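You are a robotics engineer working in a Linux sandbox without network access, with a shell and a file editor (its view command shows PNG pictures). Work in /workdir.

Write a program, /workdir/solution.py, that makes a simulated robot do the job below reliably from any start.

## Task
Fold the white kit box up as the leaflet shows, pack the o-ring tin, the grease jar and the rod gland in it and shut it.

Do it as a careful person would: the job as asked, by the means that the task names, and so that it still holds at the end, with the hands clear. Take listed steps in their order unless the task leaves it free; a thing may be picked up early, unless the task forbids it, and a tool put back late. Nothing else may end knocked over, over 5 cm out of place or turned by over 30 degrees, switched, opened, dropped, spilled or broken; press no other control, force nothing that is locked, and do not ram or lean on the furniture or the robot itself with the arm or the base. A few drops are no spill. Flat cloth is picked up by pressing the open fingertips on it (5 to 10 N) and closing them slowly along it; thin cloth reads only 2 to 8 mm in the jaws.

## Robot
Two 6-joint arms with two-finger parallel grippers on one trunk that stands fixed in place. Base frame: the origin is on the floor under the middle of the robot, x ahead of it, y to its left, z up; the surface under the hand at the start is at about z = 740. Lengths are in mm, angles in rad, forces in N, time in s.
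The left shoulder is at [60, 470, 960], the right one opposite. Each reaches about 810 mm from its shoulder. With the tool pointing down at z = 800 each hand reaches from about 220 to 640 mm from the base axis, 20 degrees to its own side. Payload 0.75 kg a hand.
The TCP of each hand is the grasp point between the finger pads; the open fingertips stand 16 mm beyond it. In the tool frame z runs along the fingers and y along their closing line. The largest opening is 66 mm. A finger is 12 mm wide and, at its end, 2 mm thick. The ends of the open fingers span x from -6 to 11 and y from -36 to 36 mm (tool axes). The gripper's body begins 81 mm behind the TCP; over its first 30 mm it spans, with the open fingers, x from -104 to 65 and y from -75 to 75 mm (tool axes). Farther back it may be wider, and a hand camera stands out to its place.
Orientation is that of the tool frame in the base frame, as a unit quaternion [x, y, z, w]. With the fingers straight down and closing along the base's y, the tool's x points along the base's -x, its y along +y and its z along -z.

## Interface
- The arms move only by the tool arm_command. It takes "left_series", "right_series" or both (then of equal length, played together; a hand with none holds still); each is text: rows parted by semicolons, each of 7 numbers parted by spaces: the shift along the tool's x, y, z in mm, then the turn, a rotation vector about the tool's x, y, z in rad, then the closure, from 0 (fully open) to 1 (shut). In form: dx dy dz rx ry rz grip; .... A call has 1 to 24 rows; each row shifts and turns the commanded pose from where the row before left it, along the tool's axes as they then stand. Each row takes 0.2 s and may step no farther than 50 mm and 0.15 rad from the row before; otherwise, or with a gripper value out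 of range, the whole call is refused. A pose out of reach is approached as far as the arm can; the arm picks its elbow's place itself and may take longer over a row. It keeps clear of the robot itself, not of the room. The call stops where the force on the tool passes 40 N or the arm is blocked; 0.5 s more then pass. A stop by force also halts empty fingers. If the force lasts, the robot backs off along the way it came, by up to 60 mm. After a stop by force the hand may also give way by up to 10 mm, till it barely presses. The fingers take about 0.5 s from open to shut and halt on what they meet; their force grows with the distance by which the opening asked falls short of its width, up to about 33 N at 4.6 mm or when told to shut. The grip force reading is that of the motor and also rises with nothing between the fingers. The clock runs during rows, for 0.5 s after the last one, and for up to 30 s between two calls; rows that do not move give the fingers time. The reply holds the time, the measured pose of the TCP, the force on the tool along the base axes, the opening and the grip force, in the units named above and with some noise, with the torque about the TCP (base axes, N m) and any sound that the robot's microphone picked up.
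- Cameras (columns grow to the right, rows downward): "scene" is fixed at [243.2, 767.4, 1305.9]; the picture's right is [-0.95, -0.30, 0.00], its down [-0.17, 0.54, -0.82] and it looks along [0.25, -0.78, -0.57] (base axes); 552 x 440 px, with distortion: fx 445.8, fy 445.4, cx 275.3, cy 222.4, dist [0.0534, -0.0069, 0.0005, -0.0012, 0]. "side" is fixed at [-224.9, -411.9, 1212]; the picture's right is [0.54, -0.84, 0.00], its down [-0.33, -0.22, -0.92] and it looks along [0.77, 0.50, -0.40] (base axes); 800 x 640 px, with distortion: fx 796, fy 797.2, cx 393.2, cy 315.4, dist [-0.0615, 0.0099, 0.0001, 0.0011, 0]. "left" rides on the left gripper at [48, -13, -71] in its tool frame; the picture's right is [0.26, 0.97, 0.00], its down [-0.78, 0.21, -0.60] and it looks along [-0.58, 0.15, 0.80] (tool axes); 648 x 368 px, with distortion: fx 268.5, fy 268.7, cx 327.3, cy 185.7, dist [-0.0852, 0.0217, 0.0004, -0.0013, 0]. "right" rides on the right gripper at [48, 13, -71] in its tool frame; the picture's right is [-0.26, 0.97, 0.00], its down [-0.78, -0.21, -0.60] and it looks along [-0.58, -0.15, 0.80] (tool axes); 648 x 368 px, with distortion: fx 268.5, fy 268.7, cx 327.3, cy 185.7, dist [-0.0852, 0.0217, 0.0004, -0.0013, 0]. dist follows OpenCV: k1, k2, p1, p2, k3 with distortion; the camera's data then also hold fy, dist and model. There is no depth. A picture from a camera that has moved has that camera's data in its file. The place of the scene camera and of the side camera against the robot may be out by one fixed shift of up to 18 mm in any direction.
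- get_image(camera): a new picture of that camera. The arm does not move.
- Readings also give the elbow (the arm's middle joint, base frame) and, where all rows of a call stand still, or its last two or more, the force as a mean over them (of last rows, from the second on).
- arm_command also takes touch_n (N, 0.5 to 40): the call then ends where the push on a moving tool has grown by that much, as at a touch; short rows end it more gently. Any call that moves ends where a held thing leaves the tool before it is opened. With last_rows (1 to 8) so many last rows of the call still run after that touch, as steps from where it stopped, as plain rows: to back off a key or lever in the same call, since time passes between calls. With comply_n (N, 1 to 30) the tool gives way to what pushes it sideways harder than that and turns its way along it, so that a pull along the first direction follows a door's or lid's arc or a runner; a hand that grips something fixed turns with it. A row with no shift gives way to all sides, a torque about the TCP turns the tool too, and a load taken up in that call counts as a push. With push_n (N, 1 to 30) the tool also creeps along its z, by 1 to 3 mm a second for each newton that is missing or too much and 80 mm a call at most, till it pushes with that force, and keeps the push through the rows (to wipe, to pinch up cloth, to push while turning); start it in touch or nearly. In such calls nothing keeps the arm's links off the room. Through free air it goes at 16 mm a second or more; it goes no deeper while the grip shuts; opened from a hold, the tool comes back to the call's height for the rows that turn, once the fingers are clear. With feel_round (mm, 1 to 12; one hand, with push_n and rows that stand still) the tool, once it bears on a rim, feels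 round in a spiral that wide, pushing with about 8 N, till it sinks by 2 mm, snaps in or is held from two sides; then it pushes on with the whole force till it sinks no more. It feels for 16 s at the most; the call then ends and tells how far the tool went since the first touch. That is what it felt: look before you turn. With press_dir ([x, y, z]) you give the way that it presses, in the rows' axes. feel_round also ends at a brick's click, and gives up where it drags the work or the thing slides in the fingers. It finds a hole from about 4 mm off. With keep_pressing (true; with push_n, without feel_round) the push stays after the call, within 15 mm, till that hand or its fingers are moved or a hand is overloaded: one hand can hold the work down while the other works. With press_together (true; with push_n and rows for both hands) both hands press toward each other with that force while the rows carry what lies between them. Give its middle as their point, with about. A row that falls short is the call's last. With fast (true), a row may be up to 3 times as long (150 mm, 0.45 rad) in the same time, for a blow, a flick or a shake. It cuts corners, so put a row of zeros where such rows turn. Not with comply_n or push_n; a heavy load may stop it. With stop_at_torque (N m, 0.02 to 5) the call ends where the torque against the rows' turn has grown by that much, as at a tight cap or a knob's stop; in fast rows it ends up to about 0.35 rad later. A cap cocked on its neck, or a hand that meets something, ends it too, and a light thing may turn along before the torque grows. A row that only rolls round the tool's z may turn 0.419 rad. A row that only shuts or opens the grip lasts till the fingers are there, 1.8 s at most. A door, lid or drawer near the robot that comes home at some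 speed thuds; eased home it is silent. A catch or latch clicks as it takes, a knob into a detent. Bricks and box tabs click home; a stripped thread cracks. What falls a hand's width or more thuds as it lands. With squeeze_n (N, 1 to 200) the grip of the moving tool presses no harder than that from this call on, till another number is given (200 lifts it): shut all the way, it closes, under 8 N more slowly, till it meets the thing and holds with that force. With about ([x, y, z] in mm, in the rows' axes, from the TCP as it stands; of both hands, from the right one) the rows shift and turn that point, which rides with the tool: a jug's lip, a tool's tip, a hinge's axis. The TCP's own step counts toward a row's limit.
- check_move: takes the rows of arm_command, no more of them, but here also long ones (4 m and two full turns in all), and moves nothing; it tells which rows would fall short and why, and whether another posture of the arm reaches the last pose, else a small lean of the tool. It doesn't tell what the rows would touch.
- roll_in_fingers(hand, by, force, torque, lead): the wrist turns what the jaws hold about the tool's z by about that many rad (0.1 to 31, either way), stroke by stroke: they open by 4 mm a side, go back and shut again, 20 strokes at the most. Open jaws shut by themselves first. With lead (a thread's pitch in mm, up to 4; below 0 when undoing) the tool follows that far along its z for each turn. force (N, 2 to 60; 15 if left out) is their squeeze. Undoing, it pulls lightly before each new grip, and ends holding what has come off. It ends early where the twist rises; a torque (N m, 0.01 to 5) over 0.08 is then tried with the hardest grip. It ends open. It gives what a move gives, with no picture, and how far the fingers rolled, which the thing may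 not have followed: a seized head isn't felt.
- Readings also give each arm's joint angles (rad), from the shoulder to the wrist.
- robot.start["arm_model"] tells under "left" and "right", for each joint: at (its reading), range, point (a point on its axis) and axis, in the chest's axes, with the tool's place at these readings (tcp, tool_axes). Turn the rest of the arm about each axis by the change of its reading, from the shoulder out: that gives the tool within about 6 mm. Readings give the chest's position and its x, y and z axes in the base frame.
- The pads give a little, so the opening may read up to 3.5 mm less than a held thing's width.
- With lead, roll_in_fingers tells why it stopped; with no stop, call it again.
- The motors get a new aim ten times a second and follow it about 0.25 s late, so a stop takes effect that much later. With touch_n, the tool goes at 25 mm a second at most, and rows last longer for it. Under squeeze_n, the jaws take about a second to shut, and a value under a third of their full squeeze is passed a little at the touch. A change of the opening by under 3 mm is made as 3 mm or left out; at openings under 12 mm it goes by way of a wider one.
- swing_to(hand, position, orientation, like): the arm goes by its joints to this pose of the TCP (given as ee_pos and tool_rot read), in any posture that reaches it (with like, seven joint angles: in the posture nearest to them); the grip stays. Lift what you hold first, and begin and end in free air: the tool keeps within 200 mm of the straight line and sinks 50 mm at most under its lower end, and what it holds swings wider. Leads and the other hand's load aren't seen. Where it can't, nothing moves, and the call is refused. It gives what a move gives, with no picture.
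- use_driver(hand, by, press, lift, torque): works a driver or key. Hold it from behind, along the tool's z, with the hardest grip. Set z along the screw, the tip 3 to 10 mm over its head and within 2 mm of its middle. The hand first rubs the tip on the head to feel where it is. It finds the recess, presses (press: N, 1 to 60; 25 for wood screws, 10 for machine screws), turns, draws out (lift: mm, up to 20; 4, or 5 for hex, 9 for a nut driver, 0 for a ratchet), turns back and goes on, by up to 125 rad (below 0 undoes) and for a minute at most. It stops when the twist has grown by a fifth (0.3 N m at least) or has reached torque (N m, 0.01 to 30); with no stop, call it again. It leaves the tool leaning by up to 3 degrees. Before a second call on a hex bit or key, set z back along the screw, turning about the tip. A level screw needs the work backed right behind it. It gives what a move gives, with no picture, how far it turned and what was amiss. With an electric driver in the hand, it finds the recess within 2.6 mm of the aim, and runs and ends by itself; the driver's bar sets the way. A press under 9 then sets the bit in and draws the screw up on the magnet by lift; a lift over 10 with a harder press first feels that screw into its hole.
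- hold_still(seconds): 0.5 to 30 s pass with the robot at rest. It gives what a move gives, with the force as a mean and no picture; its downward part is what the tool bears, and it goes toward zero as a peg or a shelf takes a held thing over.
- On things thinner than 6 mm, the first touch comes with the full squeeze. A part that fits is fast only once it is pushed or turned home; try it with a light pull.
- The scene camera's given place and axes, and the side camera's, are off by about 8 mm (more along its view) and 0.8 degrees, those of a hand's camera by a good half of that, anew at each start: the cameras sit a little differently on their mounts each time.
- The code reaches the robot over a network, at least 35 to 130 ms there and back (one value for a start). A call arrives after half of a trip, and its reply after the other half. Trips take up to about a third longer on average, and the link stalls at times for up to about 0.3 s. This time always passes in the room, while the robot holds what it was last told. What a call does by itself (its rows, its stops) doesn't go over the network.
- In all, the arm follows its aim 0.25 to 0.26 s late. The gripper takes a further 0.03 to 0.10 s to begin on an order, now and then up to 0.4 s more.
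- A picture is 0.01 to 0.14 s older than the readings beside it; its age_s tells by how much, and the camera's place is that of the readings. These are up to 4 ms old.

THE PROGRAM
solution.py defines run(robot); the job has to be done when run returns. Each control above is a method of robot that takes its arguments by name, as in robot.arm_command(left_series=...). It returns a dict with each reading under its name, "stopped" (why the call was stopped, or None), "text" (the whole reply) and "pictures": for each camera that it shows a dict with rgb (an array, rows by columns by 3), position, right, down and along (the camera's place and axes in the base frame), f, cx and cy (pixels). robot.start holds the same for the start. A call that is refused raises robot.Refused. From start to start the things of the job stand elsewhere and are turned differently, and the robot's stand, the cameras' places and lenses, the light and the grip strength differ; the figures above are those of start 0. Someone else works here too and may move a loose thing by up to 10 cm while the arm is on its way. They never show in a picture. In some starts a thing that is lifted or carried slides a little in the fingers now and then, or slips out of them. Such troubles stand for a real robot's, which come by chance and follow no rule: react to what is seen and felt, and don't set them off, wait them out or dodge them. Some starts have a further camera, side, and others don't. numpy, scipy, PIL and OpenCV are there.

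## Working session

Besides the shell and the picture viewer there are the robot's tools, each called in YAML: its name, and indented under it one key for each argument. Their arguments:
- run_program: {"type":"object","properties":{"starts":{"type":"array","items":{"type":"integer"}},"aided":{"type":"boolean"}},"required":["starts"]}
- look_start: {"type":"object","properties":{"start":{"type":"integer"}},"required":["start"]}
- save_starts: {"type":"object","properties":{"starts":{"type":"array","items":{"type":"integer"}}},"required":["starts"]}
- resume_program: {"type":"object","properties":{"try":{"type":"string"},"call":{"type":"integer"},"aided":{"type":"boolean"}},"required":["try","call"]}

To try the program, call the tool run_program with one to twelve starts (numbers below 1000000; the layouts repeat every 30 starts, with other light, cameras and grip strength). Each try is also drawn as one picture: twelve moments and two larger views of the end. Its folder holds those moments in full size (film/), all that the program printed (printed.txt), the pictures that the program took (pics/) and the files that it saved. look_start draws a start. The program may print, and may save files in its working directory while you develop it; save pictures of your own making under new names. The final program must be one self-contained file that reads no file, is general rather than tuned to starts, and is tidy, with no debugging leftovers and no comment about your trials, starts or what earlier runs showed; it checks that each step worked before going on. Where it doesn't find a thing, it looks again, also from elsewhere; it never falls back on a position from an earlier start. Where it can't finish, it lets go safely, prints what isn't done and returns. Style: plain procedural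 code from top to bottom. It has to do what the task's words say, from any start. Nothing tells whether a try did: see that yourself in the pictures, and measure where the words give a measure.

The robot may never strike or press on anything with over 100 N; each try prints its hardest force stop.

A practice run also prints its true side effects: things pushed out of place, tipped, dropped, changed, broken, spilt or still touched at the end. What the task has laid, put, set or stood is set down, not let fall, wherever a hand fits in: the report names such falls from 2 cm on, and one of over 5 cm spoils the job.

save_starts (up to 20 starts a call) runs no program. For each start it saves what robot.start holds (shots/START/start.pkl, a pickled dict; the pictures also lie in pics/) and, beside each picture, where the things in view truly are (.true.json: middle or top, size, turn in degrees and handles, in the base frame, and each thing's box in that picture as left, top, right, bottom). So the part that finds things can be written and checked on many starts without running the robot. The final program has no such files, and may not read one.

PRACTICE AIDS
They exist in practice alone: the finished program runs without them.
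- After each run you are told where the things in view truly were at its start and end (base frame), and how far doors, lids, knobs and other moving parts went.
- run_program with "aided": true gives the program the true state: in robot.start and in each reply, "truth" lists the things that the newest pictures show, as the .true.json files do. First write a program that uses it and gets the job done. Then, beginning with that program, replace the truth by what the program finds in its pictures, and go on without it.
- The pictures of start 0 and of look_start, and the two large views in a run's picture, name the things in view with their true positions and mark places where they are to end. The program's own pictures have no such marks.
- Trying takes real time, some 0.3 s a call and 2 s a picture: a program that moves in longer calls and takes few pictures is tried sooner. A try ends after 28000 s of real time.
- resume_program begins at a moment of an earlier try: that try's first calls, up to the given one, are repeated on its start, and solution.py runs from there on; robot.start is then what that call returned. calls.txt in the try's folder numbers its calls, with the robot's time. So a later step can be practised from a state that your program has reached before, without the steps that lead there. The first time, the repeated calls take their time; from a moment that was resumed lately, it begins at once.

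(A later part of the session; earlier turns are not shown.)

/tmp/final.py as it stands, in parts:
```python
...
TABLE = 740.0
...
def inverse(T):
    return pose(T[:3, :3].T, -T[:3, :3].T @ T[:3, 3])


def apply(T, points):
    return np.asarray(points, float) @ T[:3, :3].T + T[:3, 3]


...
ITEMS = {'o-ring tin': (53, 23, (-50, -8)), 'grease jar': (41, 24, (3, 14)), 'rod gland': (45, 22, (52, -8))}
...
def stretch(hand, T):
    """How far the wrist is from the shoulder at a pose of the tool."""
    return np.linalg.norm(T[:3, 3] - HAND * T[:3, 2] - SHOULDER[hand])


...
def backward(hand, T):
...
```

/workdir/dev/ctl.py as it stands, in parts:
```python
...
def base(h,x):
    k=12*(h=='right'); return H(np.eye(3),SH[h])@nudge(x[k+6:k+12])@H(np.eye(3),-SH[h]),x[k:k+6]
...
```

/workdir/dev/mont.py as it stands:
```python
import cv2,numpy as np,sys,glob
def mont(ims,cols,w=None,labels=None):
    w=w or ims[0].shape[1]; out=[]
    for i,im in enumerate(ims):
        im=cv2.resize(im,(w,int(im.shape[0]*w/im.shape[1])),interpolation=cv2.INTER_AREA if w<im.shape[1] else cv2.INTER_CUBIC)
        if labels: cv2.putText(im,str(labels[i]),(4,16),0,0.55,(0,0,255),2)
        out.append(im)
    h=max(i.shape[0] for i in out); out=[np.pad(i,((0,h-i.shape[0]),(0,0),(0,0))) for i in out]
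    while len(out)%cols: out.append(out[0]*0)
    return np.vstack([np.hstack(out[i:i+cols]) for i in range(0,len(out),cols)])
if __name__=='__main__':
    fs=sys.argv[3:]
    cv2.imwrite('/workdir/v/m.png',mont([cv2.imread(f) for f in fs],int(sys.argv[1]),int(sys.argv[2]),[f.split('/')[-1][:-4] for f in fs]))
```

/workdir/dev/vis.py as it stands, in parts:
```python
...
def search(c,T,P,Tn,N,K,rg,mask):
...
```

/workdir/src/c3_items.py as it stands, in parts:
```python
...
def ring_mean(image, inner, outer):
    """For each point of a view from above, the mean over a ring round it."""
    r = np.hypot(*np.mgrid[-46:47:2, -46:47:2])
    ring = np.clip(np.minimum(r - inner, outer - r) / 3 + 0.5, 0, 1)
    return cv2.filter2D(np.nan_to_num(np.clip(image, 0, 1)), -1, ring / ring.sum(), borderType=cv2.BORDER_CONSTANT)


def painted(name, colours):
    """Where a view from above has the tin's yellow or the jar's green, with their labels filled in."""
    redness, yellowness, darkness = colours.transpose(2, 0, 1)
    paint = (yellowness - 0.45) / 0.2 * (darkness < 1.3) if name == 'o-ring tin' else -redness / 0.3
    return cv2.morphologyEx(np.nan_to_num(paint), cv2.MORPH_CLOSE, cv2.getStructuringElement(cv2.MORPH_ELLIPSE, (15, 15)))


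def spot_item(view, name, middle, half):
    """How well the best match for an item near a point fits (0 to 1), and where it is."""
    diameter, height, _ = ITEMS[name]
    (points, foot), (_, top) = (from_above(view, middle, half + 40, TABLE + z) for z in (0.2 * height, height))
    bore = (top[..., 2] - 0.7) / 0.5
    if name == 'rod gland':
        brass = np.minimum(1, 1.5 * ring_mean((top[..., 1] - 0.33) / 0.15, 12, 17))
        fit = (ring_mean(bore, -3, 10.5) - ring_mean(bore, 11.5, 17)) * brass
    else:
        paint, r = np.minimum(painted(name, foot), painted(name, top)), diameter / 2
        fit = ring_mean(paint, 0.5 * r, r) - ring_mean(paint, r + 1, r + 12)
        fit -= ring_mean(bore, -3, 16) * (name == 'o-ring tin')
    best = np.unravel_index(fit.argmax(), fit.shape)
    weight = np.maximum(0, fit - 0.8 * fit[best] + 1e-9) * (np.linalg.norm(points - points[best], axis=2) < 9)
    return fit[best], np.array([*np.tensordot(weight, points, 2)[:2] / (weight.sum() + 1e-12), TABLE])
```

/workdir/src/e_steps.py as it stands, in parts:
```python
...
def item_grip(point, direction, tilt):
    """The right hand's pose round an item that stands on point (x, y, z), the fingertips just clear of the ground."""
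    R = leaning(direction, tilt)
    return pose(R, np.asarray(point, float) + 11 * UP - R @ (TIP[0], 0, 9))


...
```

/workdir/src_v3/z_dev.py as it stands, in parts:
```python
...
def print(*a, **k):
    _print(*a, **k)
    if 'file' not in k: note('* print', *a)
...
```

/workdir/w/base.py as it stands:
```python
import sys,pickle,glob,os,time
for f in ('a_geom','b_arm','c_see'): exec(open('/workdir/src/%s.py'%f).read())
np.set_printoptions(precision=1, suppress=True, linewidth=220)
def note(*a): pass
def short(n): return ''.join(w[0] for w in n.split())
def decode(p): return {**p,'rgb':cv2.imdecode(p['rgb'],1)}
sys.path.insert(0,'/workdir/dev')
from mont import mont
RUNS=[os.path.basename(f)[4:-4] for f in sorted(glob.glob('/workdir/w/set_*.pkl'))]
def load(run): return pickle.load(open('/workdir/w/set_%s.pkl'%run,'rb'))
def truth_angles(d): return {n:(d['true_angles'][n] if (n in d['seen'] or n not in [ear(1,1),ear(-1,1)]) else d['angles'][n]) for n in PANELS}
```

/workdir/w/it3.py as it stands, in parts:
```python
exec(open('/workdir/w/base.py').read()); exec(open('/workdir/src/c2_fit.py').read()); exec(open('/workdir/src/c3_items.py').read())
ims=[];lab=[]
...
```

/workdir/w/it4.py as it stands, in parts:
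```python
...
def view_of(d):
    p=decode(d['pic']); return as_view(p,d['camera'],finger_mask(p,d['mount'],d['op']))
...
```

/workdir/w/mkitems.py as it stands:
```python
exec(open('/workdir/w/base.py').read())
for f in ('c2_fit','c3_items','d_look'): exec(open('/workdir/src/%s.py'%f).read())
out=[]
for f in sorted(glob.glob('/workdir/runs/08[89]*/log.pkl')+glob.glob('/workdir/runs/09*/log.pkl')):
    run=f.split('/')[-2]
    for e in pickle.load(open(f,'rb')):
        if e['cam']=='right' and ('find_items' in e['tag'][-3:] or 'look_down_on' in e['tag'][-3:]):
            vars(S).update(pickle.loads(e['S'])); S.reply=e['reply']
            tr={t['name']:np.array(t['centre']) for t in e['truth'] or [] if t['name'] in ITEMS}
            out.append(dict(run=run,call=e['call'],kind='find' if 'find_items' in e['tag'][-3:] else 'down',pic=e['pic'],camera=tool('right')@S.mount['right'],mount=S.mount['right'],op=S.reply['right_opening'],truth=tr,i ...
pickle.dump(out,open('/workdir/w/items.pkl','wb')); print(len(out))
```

View /workdir/v/m.png

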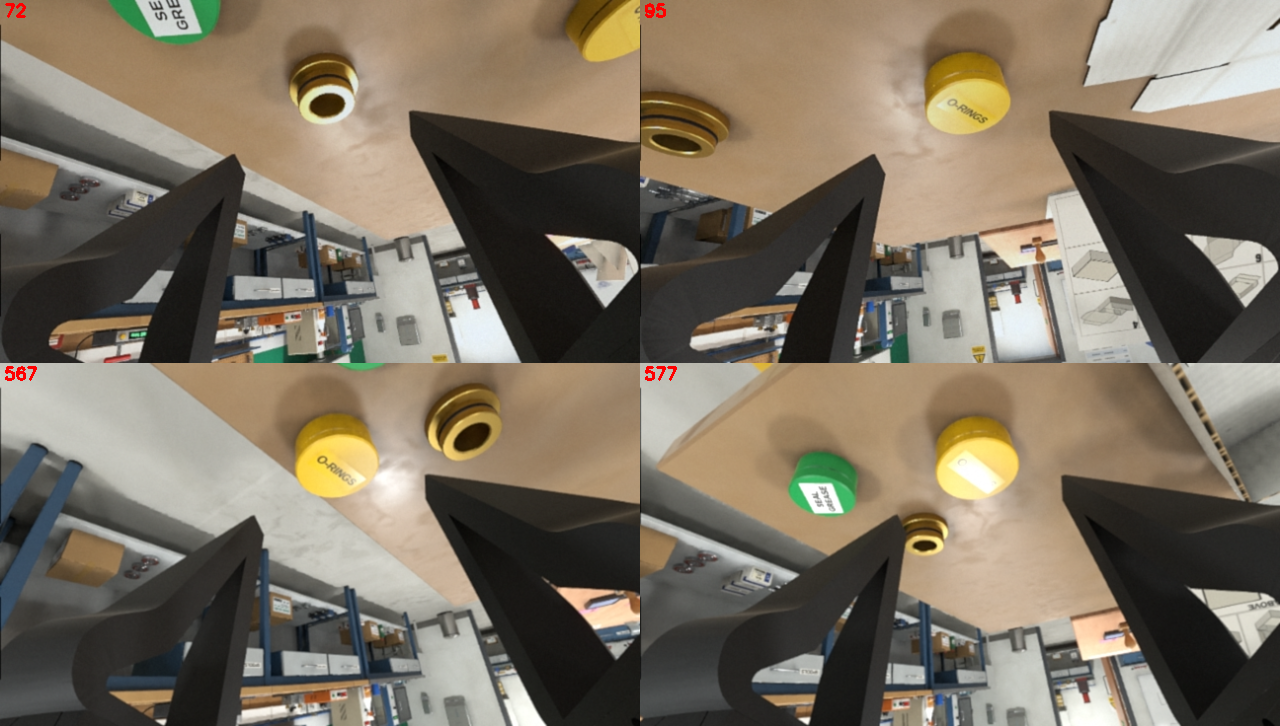

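```bash
cd /workdir; python3 - <<'E'
exec(open('/workdir/w/base.py').read())
for f in ('c2_fit','c3_items','d_look','e_steps'): exec(open('/workdir/src/%s.py'%f).read())
st=pickle.load(open('shots/0/start.pkl','rb'))
for j in st['arm_model']['right']['joints'] if 'joints' in st['arm_model']['right'] else []: print(j['range'],end=' ')
print()
for tilt in range(8,70,4):
    best=None
    for r in range(500,820,2):
        T=item_grip((60+r,-470,TABLE),0,tilt); q=backward('right',T)
        if stretch('right',T)<598 and q[1]<1.45: best=(r,round(stretch('right',T)),q[1].round(2),q[2].round(2),q[4].round(2))
    T=item_grip((60+best[0],-470,TABLE),0,tilt)
    print(tilt,best,'low',apply(T,[(65,0,-66),(65,0,-92)])[:,2].min().round()-740,end='; ')
E
python3 - <<'E'
import pickle,numpy as np
D=pickle.load(open('/workdir/runs/093_start198/data.pkl','rb'))
print(max(d['right_joint angles'][1] for d in D))
import glob,re,json
# where the items start, and where they were moved
P=[]
for s in range(30):
    for f in glob.glob('/workdir/shots/%d/pics/*.true.json'%s):
        t=json.load(open(f)); t=t if isinstance(t,list) else t.get('things',t)
        P+=[(s,x['name'][0],round(np.hypot(x['centre'][0]-60,x['centre'][1]+470))) for x in t if x['name'] in('o-ring tin','grease jar','rod gland')]
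print(sorted(set(P),key=lambda p:-p[2])[:10])
for f in sorted(glob.glob('/workdir/runs/0[89]*/log.txt')):
    L=[l for l in open(f) if '* items' in l or 'jaws missed' in l]
    for i,l in enumerate(L):
        m=re.search('missed the (o|g|r)(-ring|rease|od)',l)
        if m:
            g=lambda l:np.array(re.search(r' %s\d\.\d+\((-?\d+),(-?\d+)\)'%m[1],l).groups(),float)
            try: a,b=g(L[i-1]),g(L[i+1]); print(f.split('/')[-2],l.split()[0],m[1],a,b-a,round(np.hypot(b[0]-60,b[1]+470)))
            except Exception as e: pass
E
```

```text
8 (624, 598, np.float64(1.22), np.float64(0.52), np.float64(1.26)) low 77.0; 12 (638, 597, np.float64(1.22), np.float64(0.53), np.float64(1.18)) low 71.0; 16 (652, 597, np.float64(1.22), np.float64(0.54), np.float64(1.11)) low 66.0; 20 (666, 597, np.float64(1.23), np.float64(0.53), np.float64(1.03)) low 60.0; 24 (680, 598, np.float64(1.24), np.float64(0.52), np.float64(0.96)) low 54.0; 28 (692, 597, np.float64(1.24), np.float64(0.54), np.float64(0.87)) low 48.0; 32 (704, 597, np.float64(1.25), np.float64(0.55), np.float64(0.78)) low 42.0; 36 (716, 597, np.float64(1.27), np.float64(0.54), np.float64(0.7)) low 35.0; 40 (728, 598, np.float64(1.29), np.float64(0.52), np.float64(0.63)) low 28.0; 44 (738, 598, np.float64(1.31), np.float64(0.53), np.float64(0.54)) low 22.0; 48 (746, 597, np.float64(1.31), np.float64(0.55), np.float64(0.44)) low 15.0; 52 (754, 596, np.float64(1.33), np.float64(0.55), np.float64(0.35)) low 8.0; 56 (762, 597, np.float64(1.36), np.float64(0.53), np.float64(0.27)) low 1.0; 60 (768, 597, np.float64(1.38), np.float64(0.53), np.float64(0.18)) low -5.0; 64 (772, 597, np.float64(1.4), np.float64(0.54), np.float64(0.08)) low -12.0; 68 (776, 597, np.float64(1.42), np.float64(0.53), np.float64(0.0)) low -19.0; 1.232
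[(24, 'g', 686), (18, 'o', 670), (3, 'r', 667), (4, 'g', 648), (22, 'r', 639), (29, 'g', 627), (5, 'g', 624), (9, 'r', 616), (9, 'g', 604), (27, 'o', 601)]
089_start33 #66 r [ 636. -135.] [-76.  34.] 621
089_start36 #32 o [ 289. -165.] [ -1. -92.] 312
089_start40 #32 r [ 522. -224.] [-68. -45.] 442
090_start53 #491 o [ 517. -302.] [69.  8.] 555
090_start55 #32 r [ 529. -201.] [-86. -23.] 455
092_start138 #630 o [ 531. -149.] [22. 73.] 631
092_start63 #32 o [ 539. -179.] [ 55. -29.] 595
092_start78 #34 g [ 555. -166.] [-37.  54.] 581
092_start84 #32 r [ 543. -189.] [-63. -52.] 478
093_start168 #657 r [ 562. -169.] [-29. -41.] 540
093_start198 #597 r [ 630. -155.] [59. 69.] 737
093_start62 #33 r [ 522. -183.] [-3. 70.] 581
```

```bash
cd /workdir; python3 w/mkitems.py; cat > w/it7.py <<'E'
import sys; args=sys.argv[1:]; sys.argv=sys.argv[:1]
__name__='x'; exec(open('/workdir/w/it4.py').read())
if args: exec(open(args[0]).read())
R={n:[] for n in ITEMS}; F={n:[] for n in ITEMS}; Tr={n:[] for n in ITEMS}
for i,d in enumerate(L):
    v=view_of(d)
    if d['kind']=='down':
        T=d['camera']@inverse(d['mount']); p=apply(T,(0,0,80))
        n=min(ITEMS,key=lambda n:np.linalg.norm(d['items'][n][:2]-p[:2]))
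        f,p=spot_item(v,n,d['items'][n],110)
        if n in d['truth'] and np.linalg.norm(p[:2]-d['truth'][n][:2])<25: R[n].append((i,f,*(p-d['items'][n])[:2]))
        else: F[n].append((round(float(f),2),i))
    else:
        for n in ('o-ring tin','rod gland'):
            f,p=spot_item(v,n,(450,-150),280)
            if n in d['truth'] and np.linalg.norm(p[:2]-d['truth'][n][:2])<25: Tr[n].append(f)
            else: F[n].append((round(float(f),2),i))
for n in ('o-ring tin','rod gland'):
    a=np.array(R[n]); print(args,n,len(a),'down',np.percentile(a[:,1]*100,[0,1,2,5,10,50]).round(),'sd',np.percentile(abs(a[:,2:]),90,axis=0),'find',np.percentile(np.array(Tr[n])*100,[5,10,25,50]).round(),[(int(r[0]),round(float(r[1]),2)) for r in a[a[:,1].argsort()[:4]]],'false',sorted(F[n])[::-1][:4])
E
python3 - <<'E'
s=open('/workdir/src/c3_items.py').read()
s=s.replace("""    paint = (yellowness - 0.45) / 0.2 * (darkness < 1.3) if name == 'o-ring tin' else -redness / 0.3
""","""    yellow = (yellowness - redness - np.nanmedian(yellowness - redness) - 0.15) / 0.15
    paint = yellow * (darkness < 1.3) * (redness > -0.15) if name == 'o-ring tin' else -redness / 0.3
""")
s=s.replace("""        brass = np.minimum(1, 1.5 * ring_mean((top[..., 1] - 0.33) / 0.15, 12, 17))
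""","""        brass = np.minimum(1, 2 * ring_mean((np.fmax(top, foot)[..., 1] - 0.33) / 0.15, 12, 20))
""")
open('/workdir/w/c3_b.py','w').write(s)
E
python3 w/it7.py & python3 w/it7.py w/c3_b.py; wait
```

```text
1242
[] o-ring tin 169 down [45. 47. 48. 66. 77. 94.] sd [4.8 3.7] find [43. 60. 80. 90.] [(781, 0.45), (765, 0.46), (1056, 0.47), (789, 0.47)] false [(0.3, 744), (0.29, 1021), (0.29, 1012), (0.29, 799)]
[] rod gland 173 down [42. 56. 68. 80. 82. 89.] sd [2.  2.4] find [37. 51. 72. 82.] [(1017, 0.42), (1041, 0.46), (1068, 0.6), (1067, 0.66)] false [(0.27, 223), (0.26, 218), (0.24, 1046), (0.19, 641)]
['w/c3_b.py'] o-ring tin 169 down [75. 79. 80. 82. 87. 95.] sd [4.6 3.6] find [53. 66. 85. 92.] [(651, 0.75), (789, 0.77), (781, 0.79), (824, 0.8)] false [(0.47, 953), (0.46, 968), (0.46, 960), (0.42, 829)]
['w/c3_b.py'] rod gland 173 down [78. 79. 80. 81. 83. 89.] sd [2.  2.4] find [52. 64. 72. 82.] [(320, 0.78), (724, 0.79), (1133, 0.79), (1121, 0.79)] false [(0.34, 223), (0.33, 218), (0.25, 1207), (0.22, 1209)]
```

```bash
cd /workdir && ls && wc -l src/*.py && cat b.sh f.sh && diff src/c3_items.py w/c3_b.py
```

```text
__pycache__
b.sh
dev
f.sh
geo.py
l.sh
l2.sh
l3.sh
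lg.sh
lib0.py
ll.sh
lv.sh
pics
rect.py
runs
shots
solution.py
src
src_v1
src_v2
src_v3
start0
tab.py
v
w
  169 src/a_geom.py
  227 src/b_arm.py
  204 src/c2_fit.py
   41 src/c3_items.py
  165 src/c_see.py
  171 src/d_look.py
  892 src/e_steps.py
    4 src/x.py
   25 src/y_truth.py
  117 src/z_dev.py
 2015 total
#!/bin/bash
cd /workdir; cat src/a_geom.py src/b_arm.py src/c_see.py src/c2_fit.py src/c3_items.py src/d_look.py src/e_steps.py src/z_dev.py "$@" > solution.py; echo "run = wrap(run)" >> solution.py; python3 -m py_compile solution.py
#!/bin/bash
cd /workdir; cat src/a_geom.py src/b_arm.py src/c_see.py src/c2_fit.py src/c3_items.py src/d_look.py src/e_steps.py | grep -vE '^\s+(note|report|judge|judge_items|checkpoint|peek|fingers|tabs)\(' > ${1:-solution.py}; python3 -m py_compile ${1:-solution.py}
23c23,24
<     paint = (yellowness - 0.45) / 0.2 * (darkness < 1.3) if name == 'o-ring tin' else -redness / 0.3
---
>     yellow = (yellowness - redness - np.nanmedian(yellowness - redness) - 0.15) / 0.15
>     paint = yellow * (darkness < 1.3) * (redness > -0.15) if name == 'o-ring tin' else -redness / 0.3
33c34
<         brass = np.minimum(1, 1.5 * ring_mean((top[..., 1] - 0.33) / 0.15, 12, 17))
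---
>         brass = np.minimum(1, 2 * ring_mean((np.fmax(top, foot)[..., 1] - 0.33) / 0.15, 12, 20))
```

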